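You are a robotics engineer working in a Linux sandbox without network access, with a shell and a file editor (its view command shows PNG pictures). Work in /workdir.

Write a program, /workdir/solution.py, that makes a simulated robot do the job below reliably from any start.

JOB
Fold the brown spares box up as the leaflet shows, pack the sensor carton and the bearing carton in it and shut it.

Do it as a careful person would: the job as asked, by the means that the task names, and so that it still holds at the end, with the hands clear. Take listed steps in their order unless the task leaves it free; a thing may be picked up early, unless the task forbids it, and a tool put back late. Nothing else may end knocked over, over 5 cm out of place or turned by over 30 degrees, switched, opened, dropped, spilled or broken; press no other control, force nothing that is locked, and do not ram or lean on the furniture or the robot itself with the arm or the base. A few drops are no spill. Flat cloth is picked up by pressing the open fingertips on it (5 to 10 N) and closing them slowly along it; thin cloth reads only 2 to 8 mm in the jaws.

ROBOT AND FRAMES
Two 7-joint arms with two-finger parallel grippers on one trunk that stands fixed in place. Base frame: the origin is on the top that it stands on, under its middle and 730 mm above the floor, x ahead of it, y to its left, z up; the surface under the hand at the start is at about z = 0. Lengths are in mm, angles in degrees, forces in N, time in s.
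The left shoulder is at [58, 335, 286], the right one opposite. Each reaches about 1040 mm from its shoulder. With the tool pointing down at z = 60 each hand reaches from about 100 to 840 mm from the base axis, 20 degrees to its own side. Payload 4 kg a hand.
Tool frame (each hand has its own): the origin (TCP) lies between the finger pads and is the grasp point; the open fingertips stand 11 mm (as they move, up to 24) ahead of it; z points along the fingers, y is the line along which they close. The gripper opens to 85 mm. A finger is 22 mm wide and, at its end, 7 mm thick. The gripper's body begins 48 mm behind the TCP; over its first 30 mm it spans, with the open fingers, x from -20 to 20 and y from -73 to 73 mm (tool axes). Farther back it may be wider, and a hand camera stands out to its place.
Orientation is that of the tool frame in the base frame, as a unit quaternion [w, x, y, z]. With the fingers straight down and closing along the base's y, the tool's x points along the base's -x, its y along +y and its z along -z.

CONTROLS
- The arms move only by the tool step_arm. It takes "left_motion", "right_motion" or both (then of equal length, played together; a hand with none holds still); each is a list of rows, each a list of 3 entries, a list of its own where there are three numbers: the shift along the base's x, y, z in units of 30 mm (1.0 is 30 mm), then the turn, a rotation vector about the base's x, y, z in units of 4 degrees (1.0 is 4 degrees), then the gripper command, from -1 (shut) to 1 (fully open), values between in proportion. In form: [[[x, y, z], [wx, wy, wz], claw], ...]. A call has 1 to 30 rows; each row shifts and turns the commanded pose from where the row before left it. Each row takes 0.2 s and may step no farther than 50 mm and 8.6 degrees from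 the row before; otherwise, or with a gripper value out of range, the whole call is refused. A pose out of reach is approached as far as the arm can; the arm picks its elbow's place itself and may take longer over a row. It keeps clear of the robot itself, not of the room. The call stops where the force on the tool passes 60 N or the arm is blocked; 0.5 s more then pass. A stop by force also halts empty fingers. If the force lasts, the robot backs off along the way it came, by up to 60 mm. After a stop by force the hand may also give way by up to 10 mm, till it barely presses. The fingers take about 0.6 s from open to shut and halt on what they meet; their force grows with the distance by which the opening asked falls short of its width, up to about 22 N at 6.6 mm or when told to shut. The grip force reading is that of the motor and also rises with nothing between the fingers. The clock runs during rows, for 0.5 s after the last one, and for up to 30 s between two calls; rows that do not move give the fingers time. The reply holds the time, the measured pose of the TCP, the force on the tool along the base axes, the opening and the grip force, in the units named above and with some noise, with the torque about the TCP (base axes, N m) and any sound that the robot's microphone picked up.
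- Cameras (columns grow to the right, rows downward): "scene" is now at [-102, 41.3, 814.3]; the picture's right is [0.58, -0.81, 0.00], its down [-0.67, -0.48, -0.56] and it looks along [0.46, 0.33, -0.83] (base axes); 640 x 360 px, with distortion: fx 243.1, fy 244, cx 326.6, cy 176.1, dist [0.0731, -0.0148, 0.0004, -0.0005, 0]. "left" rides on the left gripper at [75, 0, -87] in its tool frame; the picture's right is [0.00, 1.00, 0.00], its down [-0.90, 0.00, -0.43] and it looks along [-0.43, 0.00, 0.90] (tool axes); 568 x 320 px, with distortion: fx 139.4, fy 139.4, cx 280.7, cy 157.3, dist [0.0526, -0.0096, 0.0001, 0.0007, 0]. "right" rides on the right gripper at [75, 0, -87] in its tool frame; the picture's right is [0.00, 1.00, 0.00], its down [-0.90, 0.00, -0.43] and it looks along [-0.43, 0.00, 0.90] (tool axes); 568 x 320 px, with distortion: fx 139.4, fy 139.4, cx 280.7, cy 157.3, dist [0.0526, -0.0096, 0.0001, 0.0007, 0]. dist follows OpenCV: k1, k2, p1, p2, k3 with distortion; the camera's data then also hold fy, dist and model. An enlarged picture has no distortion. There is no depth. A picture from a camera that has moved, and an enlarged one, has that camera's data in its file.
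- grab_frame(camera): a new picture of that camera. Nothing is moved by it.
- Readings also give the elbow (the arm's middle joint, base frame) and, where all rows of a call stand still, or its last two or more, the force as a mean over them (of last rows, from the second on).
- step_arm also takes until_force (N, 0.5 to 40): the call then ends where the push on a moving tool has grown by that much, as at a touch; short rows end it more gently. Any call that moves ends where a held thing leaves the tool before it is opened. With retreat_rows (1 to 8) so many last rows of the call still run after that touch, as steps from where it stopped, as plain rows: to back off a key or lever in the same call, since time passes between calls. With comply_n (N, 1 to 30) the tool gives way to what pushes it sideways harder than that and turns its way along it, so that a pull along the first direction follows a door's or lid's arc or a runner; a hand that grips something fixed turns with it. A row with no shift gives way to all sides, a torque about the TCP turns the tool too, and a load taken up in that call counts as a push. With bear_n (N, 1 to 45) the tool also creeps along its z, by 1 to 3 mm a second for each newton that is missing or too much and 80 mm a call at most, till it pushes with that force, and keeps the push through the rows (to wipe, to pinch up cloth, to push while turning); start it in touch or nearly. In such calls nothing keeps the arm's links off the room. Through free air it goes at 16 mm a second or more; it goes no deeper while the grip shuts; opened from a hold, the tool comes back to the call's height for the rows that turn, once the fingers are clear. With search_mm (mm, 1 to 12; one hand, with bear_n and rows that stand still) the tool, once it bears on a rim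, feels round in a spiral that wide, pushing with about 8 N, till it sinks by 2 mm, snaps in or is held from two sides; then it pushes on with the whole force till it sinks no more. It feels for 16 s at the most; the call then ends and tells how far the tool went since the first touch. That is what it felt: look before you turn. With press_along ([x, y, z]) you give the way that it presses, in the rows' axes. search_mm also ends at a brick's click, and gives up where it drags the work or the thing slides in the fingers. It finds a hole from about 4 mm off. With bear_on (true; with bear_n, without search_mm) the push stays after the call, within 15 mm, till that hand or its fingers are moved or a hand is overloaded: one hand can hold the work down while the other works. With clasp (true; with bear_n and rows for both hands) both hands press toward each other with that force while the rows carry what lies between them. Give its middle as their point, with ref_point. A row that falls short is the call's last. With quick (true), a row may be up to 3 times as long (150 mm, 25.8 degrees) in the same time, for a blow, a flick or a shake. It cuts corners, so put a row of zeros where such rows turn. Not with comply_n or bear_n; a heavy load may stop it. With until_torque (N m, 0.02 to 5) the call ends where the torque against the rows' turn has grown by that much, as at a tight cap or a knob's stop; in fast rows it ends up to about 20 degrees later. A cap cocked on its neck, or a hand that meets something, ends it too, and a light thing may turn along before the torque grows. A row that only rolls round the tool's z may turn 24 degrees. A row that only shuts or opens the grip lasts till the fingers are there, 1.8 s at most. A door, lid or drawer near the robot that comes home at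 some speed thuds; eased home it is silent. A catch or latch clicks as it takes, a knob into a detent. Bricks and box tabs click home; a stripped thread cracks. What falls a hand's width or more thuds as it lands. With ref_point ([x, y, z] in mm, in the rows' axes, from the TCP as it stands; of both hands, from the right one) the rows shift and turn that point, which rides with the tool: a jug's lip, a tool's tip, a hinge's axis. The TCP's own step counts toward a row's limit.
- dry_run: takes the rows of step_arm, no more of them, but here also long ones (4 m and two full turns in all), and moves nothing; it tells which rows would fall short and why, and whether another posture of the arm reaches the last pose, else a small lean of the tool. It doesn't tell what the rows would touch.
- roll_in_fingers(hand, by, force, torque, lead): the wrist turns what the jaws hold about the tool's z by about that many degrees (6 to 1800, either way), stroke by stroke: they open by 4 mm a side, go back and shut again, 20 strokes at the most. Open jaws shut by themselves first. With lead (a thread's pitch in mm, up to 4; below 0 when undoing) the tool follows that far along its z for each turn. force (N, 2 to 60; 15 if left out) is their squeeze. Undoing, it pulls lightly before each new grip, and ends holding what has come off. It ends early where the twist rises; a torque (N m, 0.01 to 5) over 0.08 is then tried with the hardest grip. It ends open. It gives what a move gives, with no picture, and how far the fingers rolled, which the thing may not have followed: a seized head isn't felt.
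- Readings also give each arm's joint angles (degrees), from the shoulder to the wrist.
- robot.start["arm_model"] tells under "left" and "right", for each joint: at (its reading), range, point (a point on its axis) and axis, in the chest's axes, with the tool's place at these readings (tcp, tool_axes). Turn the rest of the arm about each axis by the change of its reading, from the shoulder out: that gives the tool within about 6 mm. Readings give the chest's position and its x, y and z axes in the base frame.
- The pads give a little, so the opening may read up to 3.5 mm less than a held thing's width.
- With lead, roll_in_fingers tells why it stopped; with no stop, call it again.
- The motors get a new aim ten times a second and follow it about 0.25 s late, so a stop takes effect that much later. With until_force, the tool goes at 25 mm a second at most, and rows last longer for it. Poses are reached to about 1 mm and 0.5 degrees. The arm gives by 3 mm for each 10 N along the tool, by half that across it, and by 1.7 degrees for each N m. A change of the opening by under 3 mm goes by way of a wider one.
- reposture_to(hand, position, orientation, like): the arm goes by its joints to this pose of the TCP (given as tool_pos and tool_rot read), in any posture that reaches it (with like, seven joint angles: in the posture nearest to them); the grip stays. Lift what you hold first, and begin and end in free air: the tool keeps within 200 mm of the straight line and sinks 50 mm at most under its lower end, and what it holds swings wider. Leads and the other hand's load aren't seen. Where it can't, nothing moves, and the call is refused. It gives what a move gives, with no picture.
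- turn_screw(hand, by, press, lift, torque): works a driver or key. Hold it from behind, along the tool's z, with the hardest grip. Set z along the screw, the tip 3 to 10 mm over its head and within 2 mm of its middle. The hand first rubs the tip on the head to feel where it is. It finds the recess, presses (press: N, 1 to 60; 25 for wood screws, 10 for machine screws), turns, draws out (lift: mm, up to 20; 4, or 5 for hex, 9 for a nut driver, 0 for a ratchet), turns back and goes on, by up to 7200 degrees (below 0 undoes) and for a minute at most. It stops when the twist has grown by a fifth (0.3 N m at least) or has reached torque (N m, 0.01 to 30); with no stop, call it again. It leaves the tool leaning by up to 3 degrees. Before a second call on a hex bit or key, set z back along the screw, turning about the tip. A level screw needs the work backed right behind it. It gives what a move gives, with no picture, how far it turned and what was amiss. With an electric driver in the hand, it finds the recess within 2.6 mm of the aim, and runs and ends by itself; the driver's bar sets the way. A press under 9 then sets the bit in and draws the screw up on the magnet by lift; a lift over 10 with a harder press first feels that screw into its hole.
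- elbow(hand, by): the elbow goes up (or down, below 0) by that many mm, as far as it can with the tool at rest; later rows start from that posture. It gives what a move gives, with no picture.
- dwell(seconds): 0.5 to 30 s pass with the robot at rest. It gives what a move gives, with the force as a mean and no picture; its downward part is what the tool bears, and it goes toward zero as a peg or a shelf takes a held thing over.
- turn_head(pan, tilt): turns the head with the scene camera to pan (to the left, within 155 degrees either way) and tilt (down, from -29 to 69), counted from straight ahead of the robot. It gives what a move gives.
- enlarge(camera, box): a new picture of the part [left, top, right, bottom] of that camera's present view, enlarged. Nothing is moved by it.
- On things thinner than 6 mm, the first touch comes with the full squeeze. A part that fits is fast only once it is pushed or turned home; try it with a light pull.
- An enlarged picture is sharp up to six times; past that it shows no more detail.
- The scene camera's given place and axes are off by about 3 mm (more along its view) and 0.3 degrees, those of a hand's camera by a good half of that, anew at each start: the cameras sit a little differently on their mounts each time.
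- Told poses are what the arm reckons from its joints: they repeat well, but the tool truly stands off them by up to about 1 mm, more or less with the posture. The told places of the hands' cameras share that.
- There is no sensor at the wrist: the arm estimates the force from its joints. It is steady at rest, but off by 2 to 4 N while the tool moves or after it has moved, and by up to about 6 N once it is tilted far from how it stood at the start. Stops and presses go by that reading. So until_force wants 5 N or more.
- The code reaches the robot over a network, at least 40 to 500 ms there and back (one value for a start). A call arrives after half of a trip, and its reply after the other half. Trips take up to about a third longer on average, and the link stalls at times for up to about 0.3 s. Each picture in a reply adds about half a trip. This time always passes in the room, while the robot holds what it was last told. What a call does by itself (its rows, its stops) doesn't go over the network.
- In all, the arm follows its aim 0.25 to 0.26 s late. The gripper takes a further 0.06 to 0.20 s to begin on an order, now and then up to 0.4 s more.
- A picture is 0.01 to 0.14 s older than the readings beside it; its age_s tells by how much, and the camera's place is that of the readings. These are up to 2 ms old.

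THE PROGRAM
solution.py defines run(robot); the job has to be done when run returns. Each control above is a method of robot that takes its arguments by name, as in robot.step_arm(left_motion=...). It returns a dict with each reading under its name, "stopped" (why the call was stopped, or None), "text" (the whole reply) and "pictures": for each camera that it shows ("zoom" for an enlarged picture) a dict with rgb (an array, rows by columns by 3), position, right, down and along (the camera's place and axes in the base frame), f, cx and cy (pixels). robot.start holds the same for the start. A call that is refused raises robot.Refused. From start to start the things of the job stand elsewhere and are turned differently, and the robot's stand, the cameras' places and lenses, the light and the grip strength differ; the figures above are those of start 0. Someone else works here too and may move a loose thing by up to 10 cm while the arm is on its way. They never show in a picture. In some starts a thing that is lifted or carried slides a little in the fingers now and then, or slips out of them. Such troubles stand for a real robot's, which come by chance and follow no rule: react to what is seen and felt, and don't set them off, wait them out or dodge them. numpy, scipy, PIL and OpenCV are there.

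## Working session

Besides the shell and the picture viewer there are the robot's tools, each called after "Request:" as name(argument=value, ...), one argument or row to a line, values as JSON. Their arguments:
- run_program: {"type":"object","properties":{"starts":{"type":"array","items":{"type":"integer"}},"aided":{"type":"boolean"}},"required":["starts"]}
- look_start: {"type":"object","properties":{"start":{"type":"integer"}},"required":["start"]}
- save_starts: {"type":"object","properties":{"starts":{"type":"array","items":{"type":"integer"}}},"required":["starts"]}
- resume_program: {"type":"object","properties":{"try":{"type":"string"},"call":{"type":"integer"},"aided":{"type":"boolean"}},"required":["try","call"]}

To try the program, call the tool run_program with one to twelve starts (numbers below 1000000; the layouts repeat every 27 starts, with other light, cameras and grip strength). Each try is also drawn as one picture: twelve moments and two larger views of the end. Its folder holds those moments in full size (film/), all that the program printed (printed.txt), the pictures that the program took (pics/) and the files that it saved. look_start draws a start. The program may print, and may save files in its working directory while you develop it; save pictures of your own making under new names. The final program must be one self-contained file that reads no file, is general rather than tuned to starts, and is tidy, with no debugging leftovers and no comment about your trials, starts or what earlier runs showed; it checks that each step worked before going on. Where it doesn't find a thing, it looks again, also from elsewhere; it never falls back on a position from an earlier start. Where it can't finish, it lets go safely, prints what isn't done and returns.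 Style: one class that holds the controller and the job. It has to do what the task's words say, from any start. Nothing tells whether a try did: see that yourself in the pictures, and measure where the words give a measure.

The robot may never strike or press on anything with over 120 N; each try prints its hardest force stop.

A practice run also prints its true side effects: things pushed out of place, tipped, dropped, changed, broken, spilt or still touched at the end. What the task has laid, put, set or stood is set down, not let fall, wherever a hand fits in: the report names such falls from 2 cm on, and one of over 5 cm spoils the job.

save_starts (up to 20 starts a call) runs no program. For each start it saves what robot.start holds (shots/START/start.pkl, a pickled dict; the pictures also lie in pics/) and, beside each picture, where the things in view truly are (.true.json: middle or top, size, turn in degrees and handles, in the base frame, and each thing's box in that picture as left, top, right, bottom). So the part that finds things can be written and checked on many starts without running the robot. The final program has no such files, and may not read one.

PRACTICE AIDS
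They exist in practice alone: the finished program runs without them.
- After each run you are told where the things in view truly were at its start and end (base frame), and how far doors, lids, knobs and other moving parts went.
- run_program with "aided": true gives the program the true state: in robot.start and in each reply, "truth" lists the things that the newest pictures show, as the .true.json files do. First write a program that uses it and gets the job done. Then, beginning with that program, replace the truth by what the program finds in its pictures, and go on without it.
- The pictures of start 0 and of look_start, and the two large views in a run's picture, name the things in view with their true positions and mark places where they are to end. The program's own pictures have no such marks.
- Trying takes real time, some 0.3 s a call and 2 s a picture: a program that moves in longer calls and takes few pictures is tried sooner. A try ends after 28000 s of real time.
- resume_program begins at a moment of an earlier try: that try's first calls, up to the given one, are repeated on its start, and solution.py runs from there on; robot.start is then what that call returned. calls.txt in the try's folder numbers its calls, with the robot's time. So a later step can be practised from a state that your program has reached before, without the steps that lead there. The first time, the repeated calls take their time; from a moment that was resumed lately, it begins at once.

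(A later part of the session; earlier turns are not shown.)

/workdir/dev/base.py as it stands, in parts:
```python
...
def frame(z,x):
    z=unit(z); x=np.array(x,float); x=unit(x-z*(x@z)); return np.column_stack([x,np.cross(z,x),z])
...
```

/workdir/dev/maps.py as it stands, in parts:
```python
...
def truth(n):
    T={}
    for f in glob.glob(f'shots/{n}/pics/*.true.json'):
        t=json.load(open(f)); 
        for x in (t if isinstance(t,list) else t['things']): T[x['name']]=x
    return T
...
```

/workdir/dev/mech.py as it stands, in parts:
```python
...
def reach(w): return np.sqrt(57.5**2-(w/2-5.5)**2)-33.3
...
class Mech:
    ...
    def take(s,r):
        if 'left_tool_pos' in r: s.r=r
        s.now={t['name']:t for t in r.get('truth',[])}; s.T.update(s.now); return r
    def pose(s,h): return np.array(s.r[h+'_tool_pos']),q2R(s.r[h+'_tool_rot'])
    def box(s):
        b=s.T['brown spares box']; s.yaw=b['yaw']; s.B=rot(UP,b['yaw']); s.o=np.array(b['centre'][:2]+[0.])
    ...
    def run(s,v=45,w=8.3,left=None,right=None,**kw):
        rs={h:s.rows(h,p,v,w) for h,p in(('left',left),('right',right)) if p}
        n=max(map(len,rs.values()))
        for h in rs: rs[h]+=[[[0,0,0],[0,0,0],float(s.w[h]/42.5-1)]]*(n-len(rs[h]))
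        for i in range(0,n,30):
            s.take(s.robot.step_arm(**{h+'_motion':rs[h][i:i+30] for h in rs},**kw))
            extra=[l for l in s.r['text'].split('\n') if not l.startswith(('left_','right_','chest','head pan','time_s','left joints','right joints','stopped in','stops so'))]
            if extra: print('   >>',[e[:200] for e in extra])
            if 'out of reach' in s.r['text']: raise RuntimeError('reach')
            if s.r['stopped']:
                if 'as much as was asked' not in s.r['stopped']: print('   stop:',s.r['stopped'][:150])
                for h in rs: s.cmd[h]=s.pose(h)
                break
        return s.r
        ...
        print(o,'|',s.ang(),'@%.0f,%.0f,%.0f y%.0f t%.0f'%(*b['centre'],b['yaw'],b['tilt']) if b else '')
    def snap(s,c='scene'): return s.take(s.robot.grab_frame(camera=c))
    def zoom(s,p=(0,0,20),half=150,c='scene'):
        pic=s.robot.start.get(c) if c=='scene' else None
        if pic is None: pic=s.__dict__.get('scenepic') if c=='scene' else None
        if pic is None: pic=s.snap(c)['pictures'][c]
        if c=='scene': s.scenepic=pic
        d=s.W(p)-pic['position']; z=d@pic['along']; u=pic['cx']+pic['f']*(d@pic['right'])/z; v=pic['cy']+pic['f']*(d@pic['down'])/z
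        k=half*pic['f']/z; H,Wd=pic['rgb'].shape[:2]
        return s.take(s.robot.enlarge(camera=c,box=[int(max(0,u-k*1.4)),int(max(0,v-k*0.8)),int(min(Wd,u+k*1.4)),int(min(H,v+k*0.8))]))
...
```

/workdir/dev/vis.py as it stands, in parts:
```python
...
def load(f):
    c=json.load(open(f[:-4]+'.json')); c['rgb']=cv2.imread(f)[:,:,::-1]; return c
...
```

```bash
mkdir -p /workdir/dev/parts; cd /workdir
cat > dev/parts/a_geometry.py <<'E'
"""Folds the flat spares box, packs the two cartons in it and shuts the lid.

Box frame: the origin is the middle of the base, U runs across the box and V
from its front towards the lid. The box is worked on with its front pointing
away from the robot, so that +U is the left hand's side. Lengths are in mm,
angles in degrees, forces in N. A hinge angle is 0 where the card lies flat.
"""
from types import SimpleNamespace

import cv2
import numpy as np
from scipy.optimize import least_squares
from scipy.spatial.transform import Rotation

U, V, UP = np.eye(3)
HANDS = ('left', 'right')
OTHER = {'left': 'right', 'right': 'left'}
SIGN = {'left': 1, 'right': -1}

# The robot.
SHOULDER = {'left': np.array([60., 330., 285.]), 'right': np.array([60., -330., 285.])}
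WRIST_TO_TIP = 334
WRIST_NEAREST, WRIST_FARTHEST = 252, 720    # from the arm's own column and shoulder
COLUMN_CLEARANCE = 135                      # of the right wrist from the left column
OPEN = 85
FINGER_HALF_WIDTH = 11
BENCH = (120, 440, 50, 470)                 # x and y limits of what both hands reach

# The cartons: length, width, height, rim colour and place along V in the box.
CARTONS = {'sensor carton': (72, 44, 19, 'blue', -21),
           'bearing carton': (50, 40, 20, 'yellow', 26)}

# The blank. Panel: parent, point on the hinge, way to the free edge, corners.
CARD = 3.0
WALL_TOP = 50.5
PANELS = {
    'base': (None, (0, 0), V, [(-86.3, -66.5), (86.3, -66.5), (86.3, 66.5), (-86.3, 66.5)]),
    'front wall': ('base', (0, -66.5), -V, [(-87, -66.5), (87, -66.5), (87, -114.5), (-87, -114.5)]),
    'wall top': ('front wall', (0, -114.5), -V, [(-82, -114.5), (82, -114.5), (82, -121), (-82, -121)]),
    'inner wall': ('wall top', (0, -121), -V, [(-82, -121), (82, -121), (82, -167), (-82, -167)]),
    'back wall': ('base', (0, 66.5), V, [(-87, 66.5), (87, 66.5), (87, 113.5), (-87, 113.5)]),
    'lid': ('back wall', (0, 113.5), V, [(-82.5, 113.5), (82.5, 113.5), (82.5, 237.5), (-82.5, 237.5)]),
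    'flap': ('lid', (0, 238), V, [(-76, 237.5), (76, 237.5), (67, 276.5), (-67, 276.5)]),
}
EAR = np.array([(89.5, 63), (132, 63), (132, 97), (122, 117), (89.5, 117)])
WING = np.array([(82, 119.5), (90, 121), (99, 127), (110, 142), (122, 163), (122, 215), (82, 230)])
for _hand, _k in SIGN.items():
    PANELS[f'{_hand} side'] = ('base', (86.3 * _k, 0), U * _k,
                               np.array([(86.3, -63), (134, -63), (134, 63), (86.3, 63)]) * (_k, 1))
    PANELS[f'{_hand} front ear'] = (f'{_hand} side', (0, -63), -V, EAR * (_k, -1))
    PANELS[f'{_hand} back ear'] = (f'{_hand} side', (0, 63), V, EAR * (_k, 1))
    PANELS[f'{_hand} wing'] = ('lid', (82 * _k, 0), U * _k, WING * (_k, 1))


# ------------------------------------------------------------------ geometry

def sin(angle):
    return np.sin(np.radians(angle))


def cos(angle):
    return np.cos(np.radians(angle))


def wrap(angle):
    return (angle + 180) % 360 - 180


def azimuth(vector):
    return np.degrees(np.arctan2(vector[1], vector[0]))


def turn(axis, angle):
    """The rotation about a unit axis."""
    return Rotation.from_rotvec(np.multiply(axis, angle), degrees=True).as_matrix()


def place(pose, points):
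    """Box frame to base frame, for a box at (x, y, yaw)."""
    return np.asarray(points, float) @ turn(UP, pose[2]).T + [pose[0], pose[1], 0]


def attitude(camera, lean=(0, 0)):
    """A downward tool with its camera at that azimuth and its wrist leaning that way."""
    return turn(np.cross(UP, [lean[0], lean[1], 0]), 1) @ turn(UP, camera) @ np.diag([1., -1., -1.])


def camera_and_lean(axes):
    """The inverse of attitude()."""
    back = -axes[:, 2]
    level = np.hypot(back[0], back[1])
    lean = back[:2] / max(level, 1e-9) * np.degrees(np.arctan2(level, back[2]))
    return azimuth(turn(np.cross(UP, [*lean, 0]), -1) @ axes[:, 0]), lean


def finger_length(opening):
    """How far the fingertips stand ahead of the TCP."""
    return np.sqrt(57.5 ** 2 - (opening / 2 - 5.5) ** 2) - 33.3


def toe(axes, facing):
    """The lowest corner of that broad face of the shut fingers which looks against facing."""
    return [-FINGER_HALF_WIDTH * np.sign(axes[:, 0] @ facing),
            -6 * np.clip(20 * axes[2, 1], -1, 1), finger_length(0)]


def on_lid(u, wall, lid, along, off=CARD / 2):
    """A point on the outside of the lid, that far along it from its hinge."""
    slope = wall + lid
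    return np.array([u, 66.5 + 47 * cos(wall) + along * cos(slope) + off * sin(slope),
                     CARD / 2 + 47 * sin(wall) + along * sin(slope) - off * cos(slope)])


def slabs(angles):
    """The corners of every panel in the box frame, as [face, corner, xyz]."""
    frames, result = {None: (np.eye(3), np.zeros(3))}, []
    for name, (parent, hinge, outward, corners) in PANELS.items():
        axes, origin = frames[parent]
        hinge = np.array([*hinge, CARD / 2])
        bend = turn(np.cross(outward, UP), angles.get(name, 0))
        axes, origin = frames[name] = axes @ bend, origin + axes @ (hinge - bend @ hinge)
        result.append(np.array([[(u, v, z) for u, v in corners] for z in (0, CARD)]) @ axes.T + origin)
    return result


def footprint(angles, margin):
    """Points on the table that ring the box at a margin."""
    plan = np.zeros((800, 800), np.uint8)
    for slab in slabs(angles):
        cv2.fillConvexPoly(plan, cv2.convexHull((slab.reshape(-1, 3)[:, :2] + 400).astype(np.int32)), 1)
    near = cv2.distanceTransform(1 - plan, cv2.DIST_L2, 3) <= margin
    ring = cv2.findContours(near.astype(np.uint8), cv2.RETR_EXTERNAL, cv2.CHAIN_APPROX_NONE)[0][0]
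    return np.pad(ring[::14, 0] - 400., ((0, 0), (0, 1)))


def table_grid(x0, x1, y0, y1, step):
    """Points on the table, as [x, y, xyz]."""
    x, y = np.meshgrid(np.arange(x0, x1 + step / 2, step), np.arange(y0, y1 + step / 2, step), indexing='ij')
    return np.stack([x, y, np.zeros_like(x)], -1).astype(float)


E
cat > dev/parts/b_vision.py <<'E'
# -------------------------------------------------------------------- vision

def project(view, points):
    rays = (points - view.position) @ view.matrix.T
    return rays[..., :2] / np.maximum(rays[..., 2:], 1)


def back_project(view, pixels, height):
    rays = np.pad(pixels, ((0, 0), (0, 1)), constant_values=1) @ np.linalg.inv(view.matrix).T
    return view.position + rays * (height - view.position[2]) / rays[:, 2:]


def sample(image, pixels):
    """The image at a table of pixel positions, NaN outside it."""
    return cv2.remap(image, pixels.astype(np.float32), None, cv2.INTER_LINEAR, borderValue=np.nan)


def peak(values, width):
    """The most frequent value."""
    bins = np.arange(-1, 2, 0.01)
    counts = np.histogram(values, bins)[0].astype(np.float32)
    return bins[np.argmax(cv2.GaussianBlur(counts[None], (0, 0), width / 0.01))] + 0.005


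def make_view(picture, offset=0):
    """An undistorted picture, with maps of its colours relative to the table's."""
    lens = np.array([[picture['f'], 0, picture['cx']],
                     [0, picture.get('fy', picture['f']), picture['cy']], [0, 0, 1]])
    rgb = cv2.undistort(np.asarray(picture['rgb'], np.float32), lens, np.array(picture.get('dist') or [0.] * 5))
    rgb = cv2.GaussianBlur(rgb, (0, 0), 0.6)
    view = SimpleNamespace(position=np.array(picture['position']) + offset, rgb=rgb,
                           matrix=lens @ np.array([picture[key] for key in ('right', 'down', 'along')]))
    red, green, blue = np.log(rgb + 2).transpose(2, 0, 1)
    unknown = np.where(rgb.max(2) < 0.2 * np.percentile(rgb, 95), np.nan, 0).astype(np.float32)
    warmth, greenness = red - blue + unknown, green - (red + blue) / 2 + unknown
    bench = project(view, table_grid(*BENCH, 4))
    warm, tint = sample(warmth, bench), sample(greenness, bench)
    table = peak(warm[warm < np.nanpercentile(warm, 10) + 0.25], 0.02)
    card = peak(np.append(warm[(warm > table + 0.3) & (warm < table + 0.85)], table + 0.55), 0.03)
    view.warmth = (warmth - table) / (card - table)
    view.card = np.clip(np.minimum(view.warmth, (1.9 - view.warmth) / 0.45), 0, 1).astype(np.float32)
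    view.blue = (table - warmth) / 0.3
    view.yellow = (greenness - np.nanmedian(tint[abs(warm - table) < 0.1])) / 0.24
    return view


def silhouette(view, pose, angles, scale=1):
    mask = np.zeros(np.multiply(view.card.shape, scale), np.uint8)
    for slab in slabs(angles):
        pixels = (project(view, place(pose, slab.reshape(-1, 3))) + 0.5) * scale - 0.5
        cv2.fillConvexPoly(mask, cv2.convexHull(np.round(pixels * 8).astype(np.int32)), 1, shift=3)
    return mask.astype(np.float32)


def search_box(views, angles, area, yaws, step):
    """The pose on a grid at which the panels lie on card and the ring round them does not."""
    inside = np.vstack([slab[1].mean(0) + share * (slab[1] - slab[1].mean(0))
                        for slab in slabs(angles) for share in (0.45, 0.85)])
    ring = footprint(angles, 12)
    weights = np.r_[np.full(len(inside), 1 / len(inside)), np.full(len(ring), -1 / len(ring))]
    centres = table_grid(*area, step).reshape(-1, 1, 3)
    best = (-np.inf, None)
    for yaw in yaws:
        points = centres + place((0, 0, yaw), np.vstack([inside, ring]))
        scores = sum(np.nan_to_num(sample(view.card, project(view, points)) - 0.5) for view in views) @ weights
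        best = max(best, (scores.max(), (*centres[scores.argmax(), 0, :2], yaw)), key=lambda entry: entry[0])
    return np.array(best[1])


def edge_weights():
    """Rows that mix the panels' corners into points along their edges, and into the edges' directions."""
    flat = slabs({})
    corners = np.eye(sum(slab.size // 3 for slab in flat))
    points, directions, first = [], [], 0
    for face in (face for slab in flat for face in slab):
        for i, j in enumerate(np.roll(np.arange(len(face)), -1)):
            count = int(np.linalg.norm(face[j] - face[i]) // 7)
            for share in (np.arange(count) + 0.5) / max(count, 1):
                points.append(corners[first + i] * (1 - share) + corners[first + j] * share)
                directions.append(corners[first + j] - corners[first + i])
        first += len(face)
    return np.array(points), np.array(directions)


EDGE_POINTS, EDGE_DIRECTIONS = edge_weights()


def all_corners(pose, angles):
    return place(pose, np.vstack([slab.reshape(-1, 3) for slab in slabs(angles)]))


def match_outline(view, pose, angles, span):
    """Looks for the card's edge up to span pixels to either side of the expected outline."""
    corners = all_corners(pose, angles)
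    points = EDGE_POINTS @ corners
    pixels = project(view, points)
    along = project(view, points + 0.01 * EDGE_DIRECTIONS @ corners) - pixels
    normals = along[:, ::-1] * [1, -1] / (np.linalg.norm(along, axis=1, keepdims=True) + 1e-9)
    mask = silhouette(view, pose, angles, 4)
    across = np.array([-3.5, -2, -0.5, 0.5, 2, 3.5])[:, None]
    covered = sample(mask, (pixels[:, None] + across * normals[:, None] + 0.5) * 4 - 0.5)
    side = covered[:, :3].sum(1) - covered[:, 3:].sum(1)
    normals *= np.sign(side)[:, None]
    steps = np.arange(-span - 2, span + 2.1, 0.25)
    profile = sample(view.card, np.nan_to_num(pixels[:, None] + steps[:, None] * normals[:, None]))
    seen = (abs(side) > 2.7) & np.isfinite(profile[:, abs(steps) <= 2]).all(1)
    windows = np.lib.stride_tricks.sliding_window_view(profile[seen], 17, axis=1)
    drops = np.nan_to_num(windows[..., :6].mean(2) - windows[..., -6:].mean(2))
    window = windows[np.arange(len(drops)), drops.argmax(1)]
    drop = drops.max(1)
    share = (window.mean(1) - window[:, -6:].mean(1)) / np.maximum(drop, 0.1)
    shift = steps[drops.argmax(1) + 8] + (share - 0.5) * 4.25
    found = drop > 0.4
    return SimpleNamespace(expected=seen.sum(), weights=EDGE_POINTS[seen][found], normals=normals[seen][found],
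                           pixels=(pixels[seen] + shift[:, None] * normals[seen])[found], shift=shift[found])


def fit_box(views, pose, angles, loose):
    """Refines the pose and the loose hinges; also gives the share of the outline that fits."""
    start = np.array([*pose, *(angles[name] for name in loose)], float)
    spread = np.array([15, 15, 6] + [5] * len(loose))
    values = start

    def unpack(values):
        return values[:3], {**angles, **dict(zip(loose, values[3:]))}

    def residuals(values):
        corners = all_corners(*unpack(values))
        misses = [((project(view, match.weights @ corners) - match.pixels) * match.normals).sum(1)
                  for view, match in zip(views, matches)]
        return np.concatenate([*misses, 0.5 * (values - start) / spread])

    for span in (7, 4, 2):
        matches = [match_outline(view, *unpack(values), span) for view in views]
        values = least_squares(residuals, values, loss='cauchy', f_scale=span / 3, max_nfev=8).x
    matches = [match_outline(view, *unpack(values), 2) for view in views]
    fitting = sum((abs(match.shift) < 1).sum() for match in matches)
    return *unpack(values), fitting / max(sum(match.expected for match in matches), 40)


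E
cat > dev/t_start.py <<'E'
import sys,pickle,time; sys.path.insert(0,'dev')
exec(open('dev/parts/a_geometry.py').read()+open('dev/parts/b_vision.py').read())
from maps import truth
np.set_printoptions(precision=1,suppress=True,linewidth=200)
for n in map(int,sys.argv[1:]) if sys.argv[1:] else range(27):
    s=pickle.load(open(f'shots/{n}/start.pkl','rb')); b=truth(n)['brown spares box']; T=np.array([*b['centre'][:2],b['yaw']])
    t0=time.time(); vs={k:make_view(p) for k,p in s['pictures'].items()}
    p=search_box(list(vs.values()),{},(150,480,80,520),np.arange(0,360,6),12); t1=time.time()
    e=lambda p:np.array([*(p-T)[:2],wrap(p[2]-T[2])])
    o=f'{n} coarse {e(p)} {t1-t0:.1f}s'
    for k,v in vs.items():
        q,_,sc=fit_box([v],p,{},[]); o+=f' | {k} {e(q)} {sc:.2f} n{match_outline(v,q,{},2).expected}'
    print(o,f'{time.time()-t1:.1f}s')
E
python3 dev/t_start.py 2>&1 | tail -40
```

```text
Traceback (most recent call last):
  File "/workdir/dev/t_start.py", line 7, in <module>
    t0=time.time(); vs={k:make_view(p) for k,p in s['pictures'].items()}
                          ~~~~~~~~~^^^
  File "<string>", line 170, in make_view
ValueError: The truth value of an array with more than one element is ambiguous. Use a.any() or a.all()
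```

```bash
cd /workdir; python3 - <<'E'
s=open('dev/parts/b_vision.py').read()
s=s.replace("lens, np.array(picture.get('dist') or [0.] * 5))","lens, picture.get('dist'))")
open('dev/parts/b_vision.py','w').write(s)
E
python3 dev/t_start.py 2>&1 | tail -40
```

```text
0 coarse [ 5. -2. -2.] 2.2s | scene [-0.4  8.7  0. ] 0.71 n310 | right [-3.1 -0.7 -0.2] 0.93 n153 | left [-1.6 -1.4 -0.4] 0.73 n185 0.3s
1 coarse [ 5.  1. -1.] 1.7s | scene [ 2.4 -4.7  0.3] 0.72 n317 | right [-0.7 -2.4  0.1] 0.92 n146 | left [-1.9 -4.9  0.1] 0.74 n130 0.2s
2 coarse [-5. -9. -1.] 1.8s | scene [-4.5 -3.3 -0.7] 0.66 n283 | right [-4.8 -2.2 -0.6] 0.89 n142 | left [ 0.5 -4.4 -0. ] 0.75 n142 0.3s
3 coarse [10.  6.  0.] 1.7s | scene [7.6 4.9 0.1] 0.66 n319 | right [-1.9 -1.9 -0.2] 0.86 n137 | left [-5.4  0.5 -0.3] 0.55 n181 0.3s
4 coarse [ 4.  0. -1.] 1.7s | scene [-4.1  3.8  0.3] 0.81 n302 | right [-2.3  2.  -0. ] 0.88 n129 | left [ 0.  -7.1  0.3] 0.89 n169 0.3s
5 coarse [ 8. -3.  2.] 1.7s | scene [ 4.  -0.4 -0.3] 0.65 n243 | right [ 0.3 -4.8 -0. ] 0.72 n173 | left [0.1 2.3 0.3] 0.82 n190 0.3s
Traceback (most recent call last):
  File "/workdir/dev/t_start.py", line 12, in <module>
    q,_,sc=fit_box([v],p,{},[]); o+=f' | {k} {e(q)} {sc:.2f} n{match_outline(v,q,{},2).expected}'
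           ~~~~~~~^^^^^^^^^^^^^
  File "<string>", line 276, in fit_box
ValueError: Residuals are not finite in the initial point.
```

```bash
cd /workdir; python3 - <<'E'
s=open('dev/parts/b_vision.py').read()
s=s.replace("found = drop > 0.4","found = (drop > 0.4) & np.isfinite(shift)")
open('dev/parts/b_vision.py','w').write(s)
E
python3 dev/t_start.py 2>&1 | tail -40
```

```text
0 coarse [ 5. -2. -2.] 2.5s | scene [-0.4  8.7  0. ] 0.71 n310 | right [-3.1 -0.7 -0.2] 0.93 n153 | left [-1.6 -1.4 -0.4] 0.73 n185 0.3s
1 coarse [ 5.  1. -1.] 1.8s | scene [ 2.4 -4.7  0.3] 0.72 n317 | right [-0.7 -2.4  0.1] 0.92 n146 | left [-1.9 -4.9  0.1] 0.74 n130 0.3s
2 coarse [-5. -9. -1.] 1.7s | scene [-4.5 -3.3 -0.7] 0.66 n283 | right [-4.8 -2.2 -0.6] 0.89 n142 | left [ 0.5 -4.4 -0. ] 0.75 n142 0.3s
3 coarse [10.  6.  0.] 2.1s | scene [7.6 4.9 0.1] 0.66 n319 | right [-1.9 -1.9 -0.2] 0.86 n137 | left [-5.4  0.5 -0.3] 0.55 n181 0.3s
4 coarse [ 4.  0. -1.] 1.9s | scene [-4.1  3.8  0.3] 0.81 n302 | right [-2.3  2.  -0. ] 0.88 n129 | left [ 0.  -7.1  0.3] 0.89 n169 0.3s
5 coarse [ 8. -3.  2.] 1.8s | scene [ 4.  -0.4 -0.3] 0.65 n243 | right [ 0.3 -4.8 -0. ] 0.72 n173 | left [0.1 2.3 0.3] 0.82 n190 0.3s
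6 coarse [8. 3. 3.] 1.8s | scene [ 4.3 -0.3 -0.1] 0.74 n256 | right [-1.6 -0.7  0.1] 0.81 n129 | left [ 0.9 -1.   0.1] 0.61 n239 0.3s
7 coarse [-2. -2.  3.] 1.7s | scene [-2.2  3.7  0.5] 0.60 n244 | right [-3.4 -4.5  1.2] 0.81 n173 | left [-1.9 -3.6  0.4] 0.74 n160 0.3s
8 coarse [ 5.  0. -1.] 1.9s | scene [1.1 7.9 0.3] 0.83 n276 | right [-0.5 -1.9  0.2] 0.85 n260 | left [-0.6 -3.7  0.2] 0.85 n243 0.2s
9 coarse [ 6. -2.  1.] 1.8s | scene [-4.7  2.5  0.4] 0.65 n319 | right [ 0.9 -3.3  0.3] 0.88 n166 | left [0.2 0.6 0.6] 0.67 n162 0.2s
10 coarse [10. -4. -3.] 2.3s | scene [ 6.5  1.6 -0.6] 0.82 n274 | right [-0.1 -0.9 -0.2] 0.84 n165 | left [ 1.7 -0.1 -0.6] 0.87 n77 0.4s
11 coarse [-2.  6. -1.] 2.2s | scene [-7.4 -0.8 -0.5] 0.70 n315 | right [-1.5 -1.4 -0.3] 0.90 n141 | left [-3.1  3.8  0. ] 0.85 n194 0.3s
12 coarse [1. 3. 1.] 1.7s | scene [2.8 3.6 0.1] 0.72 n275 | right [-1.  -3.8 -0.2] 0.83 n148 | left [ 2.5 -1.2  0.1] 0.84 n70 0.3s
13 coarse [ 1.  3. -1.] 1.8s | scene [-1.8 -3.5 -0.7] 0.65 n272 | right [-0.9 -2.  -0.4] 0.83 n143 | left [0.9 0.1 0. ] 0.61 n149 0.3s
14 coarse [ 5. -6.  3.] 1.7s | scene [-4.5  5.5  0.2] 0.70 n275 | right [-2.4 -6.   0.5] 0.63 n145 | left [-0.1  0.1  0.6] 0.89 n140 0.3s
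15 coarse [ 1. -4.  1.] 1.7s | scene [-4.1 10.1  0. ] 0.69 n271 | right [ 0.6 -1.6 -0.5] 0.48 n262 | left [-3.  -2.2 -0.2] 0.64 n218 0.3s
16 coarse [ 8. -2. -1.] 1.7s | scene [ 4.4  4.4 -0.6] 0.75 n304 | right [-3.6 -5.5 -1. ] 0.59 n104 | left [4.2 2.7 0. ] 0.83 n148 0.3s
17 coarse [10.  4. -3.] 1.6s | scene [6.7 3.1 0.3] 0.72 n326 | right [-3.5 -1.1 -0.1] 0.89 n115 | left [1.  1.7 0. ] 0.67 n199 0.3s
18 coarse [ 1. -1.  2.] 1.6s | scene [-0.7  2.9  0.3] 0.65 n265 | right [-1. -0.  1.] 0.82 n209 | left [-2.1 -0.6  0.4] 0.74 n224 0.3s
19 coarse [ 6.  5. -1.] 1.7s | scene [3.7 0.9 0.5] 0.89 n321 | right [-1.3 -0.6  0.2] 0.88 n161 | left [-1.   2.3 -0.7] 0.74 n70 0.3s
20 coarse [ 7. -3. -1.] 1.7s | scene [ 6.6 -0.3  0.1] 0.78 n305 | right [ 0.4 -0.1 -0.1] 0.83 n122 | left [-1.4 -0.1 -0.3] 0.61 n123 0.3s
21 coarse [5. 5. 0.] 1.6s | scene [-2.4  6.6 -0.5] 0.66 n307 | right [-0.4  0.3 -0.4] 0.90 n139 | left [-2.1 -1.   0.2] 0.78 n142 0.2s
22 coarse [ 2. -2. -2.] 1.6s | scene [ 6.7  8.1 -0. ] 0.68 n335 | right [-2.3 -4.6 -0.4] 0.66 n135 | left [ 0.3 -6.8 -0.5] 0.63 n172 0.3s
23 coarse [-2.  1.  2.] 1.6s | scene [3.6 8.4 0.2] 0.64 n326 | right [-1.7 -1.3 -0.8] 0.84 n128 | left [-2.8 -2.8 -0.3] 0.69 n178 0.2s
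24 coarse [ 8.  9. -1.] 1.6s | scene [0.5 7.3 0. ] 0.63 n318 | right [ 0.8  0.2 -0.3] 0.89 n140 | left [-3.5  3.2  0. ] 0.71 n134 0.2s
25 coarse [ 1.  1. -1.] 1.7s | scene [2.1 4.8 1. ] 0.80 n317 | right [-1.1  0.4  0.3] 0.58 n159 | left [-2.2  1.5  0.3] 0.88 n152 0.3s
26 coarse [ 1.  0. -1.] 1.7s | scene [ 2.4  2.7 -0.2] 0.77 n270 | right [-2.6  2.1 -0.2] 0.82 n138 | left [ 1.5 -0.8 -0.2] 0.80 n171 0.2s
```

```bash
cd /workdir; python3 - <<'E'
s=open('dev/parts/a_geometry.py').read()
s=s.replace('''    """Box frame to base frame, for a box at (x, y, yaw)."""
    return np.asarray(points, float) @ turn(UP, pose[2]).T + [pose[0], pose[1], 0]
''','''    """Points of a thing at (x, y, yaw) in the base frame. Several poses give a table of points."""
    x, y, yaw = np.asarray(pose, float).T[..., None] if np.ndim(pose) > 1 else pose
    u, v, z = np.asarray(points, float).T
    across = x + u * cos(yaw) - v * sin(yaw)
    return np.stack([across, y + u * sin(yaw) + v * cos(yaw), z + 0 * across], -1)


def unplace(pose, points):
    return (points - np.array([pose[0], pose[1], 0])) @ turn(UP, pose[2])
''')
s=s.replace('''def toe(axes, facing):''','''def touching(point, axes, contact=None, opening=None):
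    """The goal (TCP, axes, opening) that brings a contact point of the tool, by default its tip, to a point."""
    contact = [0, 0, finger_length(opening or 0)] if contact is None else contact
    return np.asarray(point, float) - axes @ contact, axes, opening


def reachable_lean(hand, tip, lean=(0, 0)):
    """That lean, changed as far as it takes to keep the wrist within the arm's range."""
    wrist = tip[:2] + WRIST_TO_TIP * np.radians(lean) - SHOULDER[hand][:2]
    radius = np.linalg.norm(wrist)
    missing = np.clip(radius, WRIST_NEAREST + 8, WRIST_FARTHEST - 20) - radius
    return lean + np.degrees(missing / WRIST_TO_TIP) * wrist / radius


def toe(axes, facing):''')
s=s.replace("COLUMN_CLEARANCE = 135                      # of the right wrist from the left column\n","COLUMN_CLEARANCE = 135                      # of the right wrist from the left column\nCLEAR_OF_MAST = 45                          # least x of the right wrist\n")
s=s.replace("BENCH = (120, 440, 50, 470)                 # x and y limits of what both hands reach","BENCH = (120, 440, 50, 470)                 # x and y limits of what both hands reach\nMAP, MAP_STEP = (80, 640, -100, 800), 4     # limits and grain of the map of the table")
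s=s.replace("'blue', -21","'blue', -23").replace("'yellow', 26","'yellow', 28")
open('dev/parts/a_geometry.py','w').write(s)

s=open('dev/parts/b_vision.py').read()
s=s.replace('''def make_view(picture, offset=0):''','''def make_view(picture, offset=(0, 0, 0)):''')
s=s.replace('''picture['cx']],
                     [0, picture.get('fy', picture['f']), picture['cy']], [0, 0, 1]])''','''picture['cx'] - 0.5],
                     [0, picture.get('fy', picture['f']), picture['cy'] - 0.5], [0, 0, 1]])''')
s=s.replace('''    view = SimpleNamespace(position=np.array(picture['position']) + offset, rgb=rgb,
                           matrix=lens @ np.array([picture[key] for key in ('right', 'down', 'along')]))
''','''    axes = np.array([picture[key] for key in ('right', 'down', 'along')])
    view = SimpleNamespace(position=picture['position'] + offset @ axes, axes=axes, matrix=lens @ axes)
''')
s=s.replace("    view.blue =","    view.brightness = green + unknown\n    view.blue =")
i=s.index('def fit_box')
s=s[:i]+'''def fit_box(views, pose, angles, loose=(), play=0.01):
    """Fits the pose, the loose hinges and, within its play, the camera's offset to the outline."""
    start = np.array([*pose, 0, 0, 0, *(angles[name] for name in loose)], float)
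    spread = np.array([15, 15, 6, play, play, play] + [4] * len(loose))
    values = start

    def unpack(values):
        moved = [SimpleNamespace(position=view.position + values[3:6] @ view.axes, matrix=view.matrix, card=view.card)
                 for view in views]
        return moved, values[:3], {**angles, **dict(zip(loose, values[6:]))}

    def match_all(span):
        moved, *shape = unpack(values)
        return [match_outline(view, *shape, span) for view in moved]

    def residuals(values):
        moved, *shape = unpack(values)
        corners = all_corners(*shape)
        misses = [((project(view, match.weights @ corners) - match.pixels) * match.normals).sum(1)
                  for view, match in zip(moved, matches)]
        return np.concatenate([*misses, (values - start) / spread])

    def loss(squares):
        """Cauchy's loss for the edges, a plain one for the priors."""
        result = np.array([np.log1p(squares), 1 / (1 + squares), -1 / (1 + squares) ** 2])
        result[0, -len(start):], result[1:, -len(start):] = squares[-len(start):], [[1], [0]]
        return result

    for span in (7, 4, 2):
        matches = match_all(span)
        values = least_squares(residuals, values, loss=loss, f_scale=span / 3, x_scale=spread, max_nfev=10).x
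    matches = match_all(2)
    fitting = sum((abs(match.shift) < 1).sum() for match in matches)
    return SimpleNamespace(pose=values[:3], offset=values[3:6], angles=unpack(values)[2],
                           share=fitting / max(sum(match.expected for match in matches), 40))


def find_table_edge(views):
    """The x of the table's front edge: the nearest long step in colour that runs along y."""
    grid = table_grid(300, MAP[1], *BENCH[2:], 2)
    steps = []
    for view in views:
        pixels = project(view, grid)
        light, warmth = sample(view.brightness, pixels), sample(view.warmth, pixels)
        step = np.hypot(light[4:] - light[:-4], 0.5 * (warmth[4:] - warmth[:-4]))
        steps.append(np.where(np.maximum(warmth[4:], warmth[:-4]) < 0.7, step, np.nan))
    steps = np.ma.masked_invalid(np.hstack(steps))
    profile = np.where(steps.count(1) > 40, np.ma.median(steps, axis=1).filled(0), 0)
    first = np.argmax(profile > 0.4 * profile.max())
    if profile.max() < 4 * np.median(profile):
        return None
    return grid[first + np.argmax(profile[first:first + 6]) + 2, 0, 0]


def map_room(views, edge):
    """The distance of each cell of the table from the nearest coloured thing, negative inside one."""
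    grid = table_grid(*MAP, MAP_STEP)
    taken = np.zeros(grid.shape[:2], np.float32)
    for view in views:
        colour = np.maximum.reduce([view.warmth / 1.9, view.blue, view.yellow])
        taken[(sample(colour, project(view, grid)) > 1) & (grid[..., 0] < edge)] = 1
    taken = (cv2.GaussianBlur(taken, (0, 0), 1.5) > 0.3).astype(np.uint8)
    return MAP_STEP * (cv2.distanceTransform(1 - taken, cv2.DIST_L2, 5) - cv2.distanceTransform(taken, cv2.DIST_L2, 5))


def find_carton(view, name, floor=0):
    """The patch of the carton's colour that comes nearest to its size, or None."""
    length, width, height, colour, _ = CARTONS[name]
    strength = cv2.resize(np.nan_to_num(getattr(view, colour)), None, fx=3, fy=3)
    found = []
    for level in (0.8, 1.1, 1.6, 2.2):
        mask = cv2.morphologyEx((strength > level).astype(np.uint8), cv2.MORPH_CLOSE, np.ones((9, 9), np.uint8))
        for contour in cv2.findContours(mask, cv2.RETR_LIST, cv2.CHAIN_APPROX_SIMPLE)[0]:
            top = back_project(view, (cv2.convexHull(contour)[:, 0] - 1) / 3, floor + height)
            (x, y), sides, yaw = cv2.minAreaRect(top[:, :2].astype(np.float32))
            misfit = abs(max(sides) - length) + abs(min(sides) - width)
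            if min(sides) > 0.6 * width and misfit < 45 and 0 < x < MAP[1] and MAP[2] < y < MAP[3]:
                found.append(SimpleNamespace(pose=np.array([x, y, yaw + 90 * (sides[1] > sides[0])]), misfit=misfit))
    return min(found, key=lambda carton: carton.misfit, default=None)


'''
open('dev/parts/b_vision.py','w').write(s)
E
cat > dev/parts/c_job.py <<'E'
class BoxPacker:
    """The controller of the two arms and the job. A goal is (TCP, tool axes, opening); None keeps a part."""

    def __init__(self, robot):
        self.robot = robot
        self.reading = robot.start
        self.aim = {hand: self.measured(hand) for hand in HANDS}
        self.opening = {hand: float(np.clip(self.reading[f'{hand}_gripper_width'], 0, OPEN)) for hand in HANDS}
        self.pressing = None            # the hand that bears on the box
        self.carrying = None            # the carton in the left hand
        self.heard = ''
        self.camera_offset = {name: np.zeros(3) for name in (*HANDS, 'scene')}
        self.box = None                 # x, y, yaw
        self.angles = {name: 0.0 for name in PANELS}
        self.table_edge = None
        self.room = None

    def run(self):
        steps = [('lay the blank straight', self.lay_blank),
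                 ('fold the sides up', self.fold_sides),
                 ('fold the front ears in', self.fold_front_ears),
                 ('roll the front wall in', self.fold_front),
                 ('fold the back ears in', self.fold_back_ears),
                 ('crease the wings and the flap', self.crease_lid),
                 ('raise the back wall', self.raise_back_wall),
                 *((f'pack the {name}', lambda name=name: self.pack(name)) for name in CARTONS),
                 ('shut the lid', self.shut)]
        for index, (_, step) in enumerate(steps):
            try:
                step()
            except (RuntimeError, self.robot.Refused) as trouble:
                self.let_go()
                print(f'Stopped: {trouble}. Not done: {", ".join(name for name, _ in steps[index:])}.')
                return
        print('The box is folded, packed and shut.')

    # ------------------------------------------------------------ controller

    def call(self, control, **arguments):
        reply = getattr(self.robot, control)(**arguments)
        if 'left_tool_pos' in reply:
            self.reading = reply
        self.heard += ''.join(line for line in reply['text'].splitlines() if line.startswith('heard'))
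        return reply

    def measured(self, hand):
        w, x, y, z = self.reading[f'{hand}_tool_rot']
        return np.array(self.reading[f'{hand}_tool_pos']), Rotation.from_quat([x, y, z, w]).as_matrix()

    def width(self, hand):
        return self.reading[f'{hand}_gripper_width']

    def force(self, hand):
        """The force on the tool along the box's axes."""
        return np.array(self.reading[f'{hand}_force']) @ turn(UP, self.box[2])

    def tip(self, hand, contact):
        """Where a point of the tool is in the box frame."""
        position, axes = self.measured(hand)
        return unplace(self.box, position + axes @ contact)

    def at(self, point, axes, contact=None, opening=None):
        """As touching(), with the point and the axes in the box frame."""
        return touching(place(self.box, point), turn(UP, self.box[2]) @ axes, contact, opening)

    def still_row(self, hand):
        return [[0, 0, 0], [0, 0, 0], float(2 * self.opening[hand] / OPEN - 1)]

    def rows(self, hand, path, step, twist):
        rows = []
        for position, axes, opening in path:
            old_position, old_axes = self.aim[hand]
            position = old_position if position is None else position
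            axes = old_axes if axes is None else axes
            self.aim[hand] = position, axes
            if opening is not None:
                self.opening[hand] = opening
            shift = position - old_position
            spin = Rotation.from_matrix(axes @ old_axes.T).as_rotvec(degrees=True)
            count = int(np.ceil(max(1, np.linalg.norm(shift) / step, np.linalg.norm(spin) / twist)))
            rows += [[(shift / count / 30).tolist(), (spin / count / 4).tolist(), self.still_row(hand)[2]]] * count
        return rows

    def move(self, paths, step=45, twist=8.3, **options):
        """Plays the hands' paths together, step mm and twist degrees a row at most. False if cut short."""
        rows = {hand: self.rows(hand, path, step, twist) for hand, path in paths.items()}
        count = max(map(len, rows.values()))
        for hand in rows:
            rows[hand] += [self.still_row(hand)] * (count - len(rows[hand]))
        for first in range(0, count, 30):
            reply = self.call('step_arm', **{f'{hand}_motion': rows[hand][first:first + 30] for hand in rows}, **options)
            if reply['stopped'] or 'is now the measured one' in reply['text'] or 'out of reach' in reply['text']:
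                self.aim.update({hand: self.measured(hand) for hand in rows})
                return False
        return True

    def go(self, hand, *path, **options):
        return self.move({hand: path}, **options)

    def shift(self, hand, by, **options):
        """Moves the hand along the box's axes."""
        return self.go(hand, (self.aim[hand][0] + turn(UP, self.box[2]) @ by, None, None), **options)

    def grip(self, hand, opening):
        self.go(hand, *[(None, None, opening)] * 4)

    def wait(self, seconds):
        self.call('dwell', seconds=seconds)

    def route(self, hand, goal, height):
        """Up to a height, across, and down to the goal, never turning the camera past the arm's own column."""
        (start, start_axes), (end, end_axes, opening) = self.aim[hand], goal
        ends = []
        for position, axes in ((start, start_axes), (end, end_axes)):
            outward = azimuth(position - SHOULDER[hand])
            camera, lean = camera_and_lean(axes)
            ends.append(np.array([*position[:2], max(position[2], height), outward + wrap(camera - outward), *lean]))
        change = ends[1] - ends[0]
        count = int(np.ceil(max(1, np.linalg.norm(change[:3]) / 44, np.linalg.norm(change[3:]) / 8)))
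        across = [(way[:3], attitude(way[3], way[4:]), opening) for way in np.linspace(*ends, count + 1)[1:]]
        return [(ends[0][:3], None, None)] * int(start[2] < height) + across + [goal] * int(end[2] < height)

    def travel(self, goals, height=100):
        """Takes the hands through free air to their goals."""
        if self.pressing in goals:
            self.release()
        for _ in range(3):
            if self.move({hand: self.route(hand, goal, height) for hand, goal in goals.items()}):
                return
        raise RuntimeError(f'the {" and the ".join(goals)} hand could not get to its place')

    def bear(self, hand, force):
        """Presses down and keeps the push up while the other hand works."""
        self.call('step_arm', **{f'{hand}_motion': [self.still_row(hand)] * 3},
                  bear_n=force, bear_on=True, press_along=[0, 0, -1])
        self.pressing = hand

    def release(self, by=(0, 0, 44)):
        hand, self.pressing = self.pressing, None
        self.aim[hand] = self.measured(hand)
        self.shift(hand, by)
        self.aim[hand] = self.measured(hand)

    def let_go(self):
        """Sets down what is held and takes both hands up."""
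        try:
            if self.carrying:
                self.shift('left', [0, 0, -self.aim['left'][0][2]], step=5, until_force=7)
            for hand in HANDS:
                self.aim[hand] = self.measured(hand)
                if self.width(hand) > 1.5:
                    self.grip(hand, min(OPEN, self.width(hand) + 15))
                self.go(hand, (self.aim[hand][0] + 100 * UP, None, None), step=20)
        except self.robot.Refused:
            print('The hands could not be taken clear.')

    # --------------------------------------------------------------- looking

    def view(self, camera):
        picture = self.call('grab_frame', camera=camera)['pictures'][camera]
        return make_view(picture, self.camera_offset[camera])

    def fit(self, views, guesses=({},)):
        """Takes the guess at the hinges that best explains the views, then measures the box. False if it isn't there."""
        def agreement(angles):
            return sum(np.nansum(silhouette(view, self.box, angles) * (view.card - 0.5)) for view in views)

        angles = max(({**self.angles, **guess} for guess in guesses), key=agreement)
        loose = [name for name, angle in angles.items() if angle and name not in FRONT_ROLLED]
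        result = fit_box(views, self.box, angles, loose)
        if result.share < 0.5:
            return None
        self.box, self.angles = result.pose, angles
        return result

    def search(self, views, area, yaws, guesses=({},)):
        """Looks for the box all over an area."""
        last = self.box
        x, y, yaw = search_box(views, self.angles, area, yaws, 12)
        self.box = search_box(views, self.angles, (x - 12, x + 12, y - 12, y + 12), yaw + np.arange(-6, 7, 1.5), 3)
        result = self.fit(views, guesses)
        if not result:
            self.box = last
        return result

    def look(self, hand, guesses=({},), height=150):
        """Measures the box from that hand's side. The hand ends out of the other one's way."""
        for u, v, rise in ((0, 0, 0), (25, -50, 50), (10, 20, 100)):
            spot = [SIGN[hand] * (145 + u) - 45, self.box[0] - 335 + v, height + rise]
            self.travel({hand: self.at(spot, attitude(0), [0, 0, 0], 0)}, height)
            views = [self.view(hand)]
            x, y, yaw = self.box
            result = self.fit(views, guesses) or self.search(
                views, (x - 132, x + 132, y - 132, y + 132), yaw + np.arange(-36, 37, 6), guesses)
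            if result:
                return result
        raise RuntimeError('the box is not where it should be, or not in the shape it should have')

    def survey(self):
        """Finds the flat blank, the table's edge and the things to keep away from."""
        for x, height in ((330, 260), (380, 320), (300, 360)):
            self.travel({'left': (np.array([x, 525., height]), attitude(90), 0),
                         'right': (np.array([x, 205., height]), attitude(90), 0)}, 150)
            views = [self.view(hand) for hand in HANDS]
            self.table_edge = self.table_edge or find_table_edge(views)
            if self.table_edge and (self.box is not None and self.fit(views)
                                    or self.search(views, (120, 520, 20, 580), np.arange(0, 360, 6))):
                self.room = map_room(views, self.table_edge)
                return
        raise RuntimeError('the flat blank or the edge of the table is not to be seen')

    def calibrate(self, hand):
        """Finds how the hand's camera sits on its mount, from two views of the blank a quarter turn apart."""
        views = []
        for camera in (-90, 0):
            self.travel({hand: self.at([0, 10, 150], attitude(camera), [0, 0, 0], 0)})
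            views.append(self.view(hand))
        result = fit_box(views, self.box, self.angles, play=3)
        if result.share > 0.5:
            self.camera_offset[hand] += result.offset
        self.look(hand)

    # -------------------------------------------------------- moving the box

    def crowding(self, poses, outline, margin):
        """For each pose, how badly the outline runs into other things."""
        cells = (place(poses, outline)[..., 1::-1] - [MAP[2], MAP[0]]) / MAP_STEP
        return (np.fmax(0, margin - sample(self.room, cells)) ** 2).sum(1) / 100

    def best_place(self, usual, x_range, wrists):
        """The pose nearest to the usual one with room all round and the wrists' extreme places within reach."""
        poses = np.stack(np.meshgrid(np.arange(x_range[0], x_range[1] + 1, 5), usual[1] + np.arange(-120, 121, 5),
                                     usual[2] + np.arange(-12, 16, 3)), -1).reshape(-1, 3)
        cost = (((poses - usual) / [30, 30, 6]) ** 2).sum(1) + self.crowding(poses, footprint(self.angles, 0), 30)
        for hand, point in wrists:
            wrist = place(poses, [[*point, 0]])[:, 0, :2]
            radius = {name: np.linalg.norm(wrist - SHOULDER[name][:2], axis=1) for name in HANDS}
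            lacks = [WRIST_NEAREST - radius[hand], radius[hand] - WRIST_FARTHEST,
                     COLUMN_CLEARANCE - radius[OTHER[hand]], CLEAR_OF_MAST - wrist[:, 0]]
            cost += (np.maximum(0, lacks) ** 2).sum(0)
        return poses[cost.argmin()]

    def plan_drag(self, goal):
        """Poses along a curve to the goal that sweeps the blank past the other things."""
        share = np.linspace(0, 1, 25)[:, None]
        straight = self.box + share * [*(goal - self.box)[:2], wrap(goal[2] - self.box[2])]
        outline = footprint(self.angles, 0)

        def cost(poses):
            overhang = np.maximum(0, poses[:, 0] + 65 - self.table_edge).sum()
            return self.crowding(poses, outline, 12).sum() + 10 * overhang + abs(poses - straight).max() / 10

        return min((straight + 4 * share * (1 - share) * bulge
                    for bulge in table_grid(-60, 60, -75, 75, 15).reshape(-1, 3)), key=cost)

    def drag(self, poses):
        """Slides the blank under two fingertips, through up to 50 degrees of the way."""
        poses = poses[abs(poses[:, 2] - poses[0, 2]) <= 50]
        across = turn(UP, -poses[:, 2].mean()) @ V * 100
        paths = {}
        for hand, sign in SIGN.items():
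            paths[hand] = []
            for point in place(poses, [sign * across])[:, 0]:
                axes = attitude(90, reachable_lean(hand, point, [0, 12 * sign]))
                corner = FINGER_HALF_WIDTH * abs(axes[2, 0]) + 6 * abs(axes[2, 1])
                paths[hand].append(touching(point + UP * (CARD + corner - 3), axes, opening=0))

        def over(index, height):
            return {hand: [(path[index][0] + height * UP, path[index][1], 0)] for hand, path in paths.items()}

        self.travel({hand: path[0] for hand, path in over(0, 70).items()})
        if not self.fit([self.view(hand) for hand in HANDS]) or np.linalg.norm(self.box - poses[0]) > 12:
            return
        if self.move(over(0, 8), step=15) and self.move(over(0, 0), step=4):
            spacing = np.linalg.norm(paths['left'][1][0] - paths['left'][0][0])
            every = int(np.clip(8 // (spacing + 0.1), 1, 6))
            self.move({hand: path[every:-1:every] + path[-1:] for hand, path in paths.items()})
            self.box = poses[-1]
        self.move({hand: [(self.aim[hand][0] + 40 * UP, None, None)] for hand in HANDS}, step=20)

    def lay_blank(self):
        """Brings the blank between the arms, with its front panels jutting over the table's edge."""
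        for _ in range(9):
            self.survey()
            x = max(350, self.table_edge - 137)
            goal = self.best_place((x, 250, 90), (x, x), [('left', (10, -346))])
            if abs(self.box[0] - goal[0]) < 6 and abs(self.box[1] - goal[1]) < 10 and abs(wrap(self.box[2] - goal[2])) < 4:
                self.box[2] = wrap(self.box[2])
                self.look('right')
                self.calibrate('left')
                self.calibrate('right')
                return
            self.drag(self.plan_drag(goal))
        raise RuntimeError('the blank does not follow the fingers')

    def hold(self, hand, u, v, lean=None, camera=0):
        """Pins the box down with one fingertip. The other hand measures it before and after."""
        axes = attitude(camera, (20 * SIGN[hand], 0) if lean is None else lean)
        for _ in range(3):
            self.look(OTHER[hand])
            self.travel({hand: self.at([u, v, 12], axes, opening=0)})
            self.bear(hand, 28)
            self.look(OTHER[hand])
            if np.linalg.norm(self.tip(hand, [0, 0, finger_length(0)]) - [u, v, 5]) < 10:
                return
            self.release()
        raise RuntimeError('the box could not be pinned down')

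    def pinch(self, u=20):
        """Takes the front wall between the left fingers. False unless it is as thick as a rolled wall."""
        self.travel({'left': self.at([u, -63, 28], attitude(0, (10, 0)), opening=30)}, 90)
        self.grip('left', 0)
        self.box[:2] += (turn(UP, self.box[2]) @ V)[:2] * (self.tip('left', [0, 0, 0])[1] + 63)
        return 7 < self.width('left') < 12.5

    def unpinch(self):
        self.grip('left', 30)
        self.shift('left', [0, 0, 44])

    def slide_to(self, goal):
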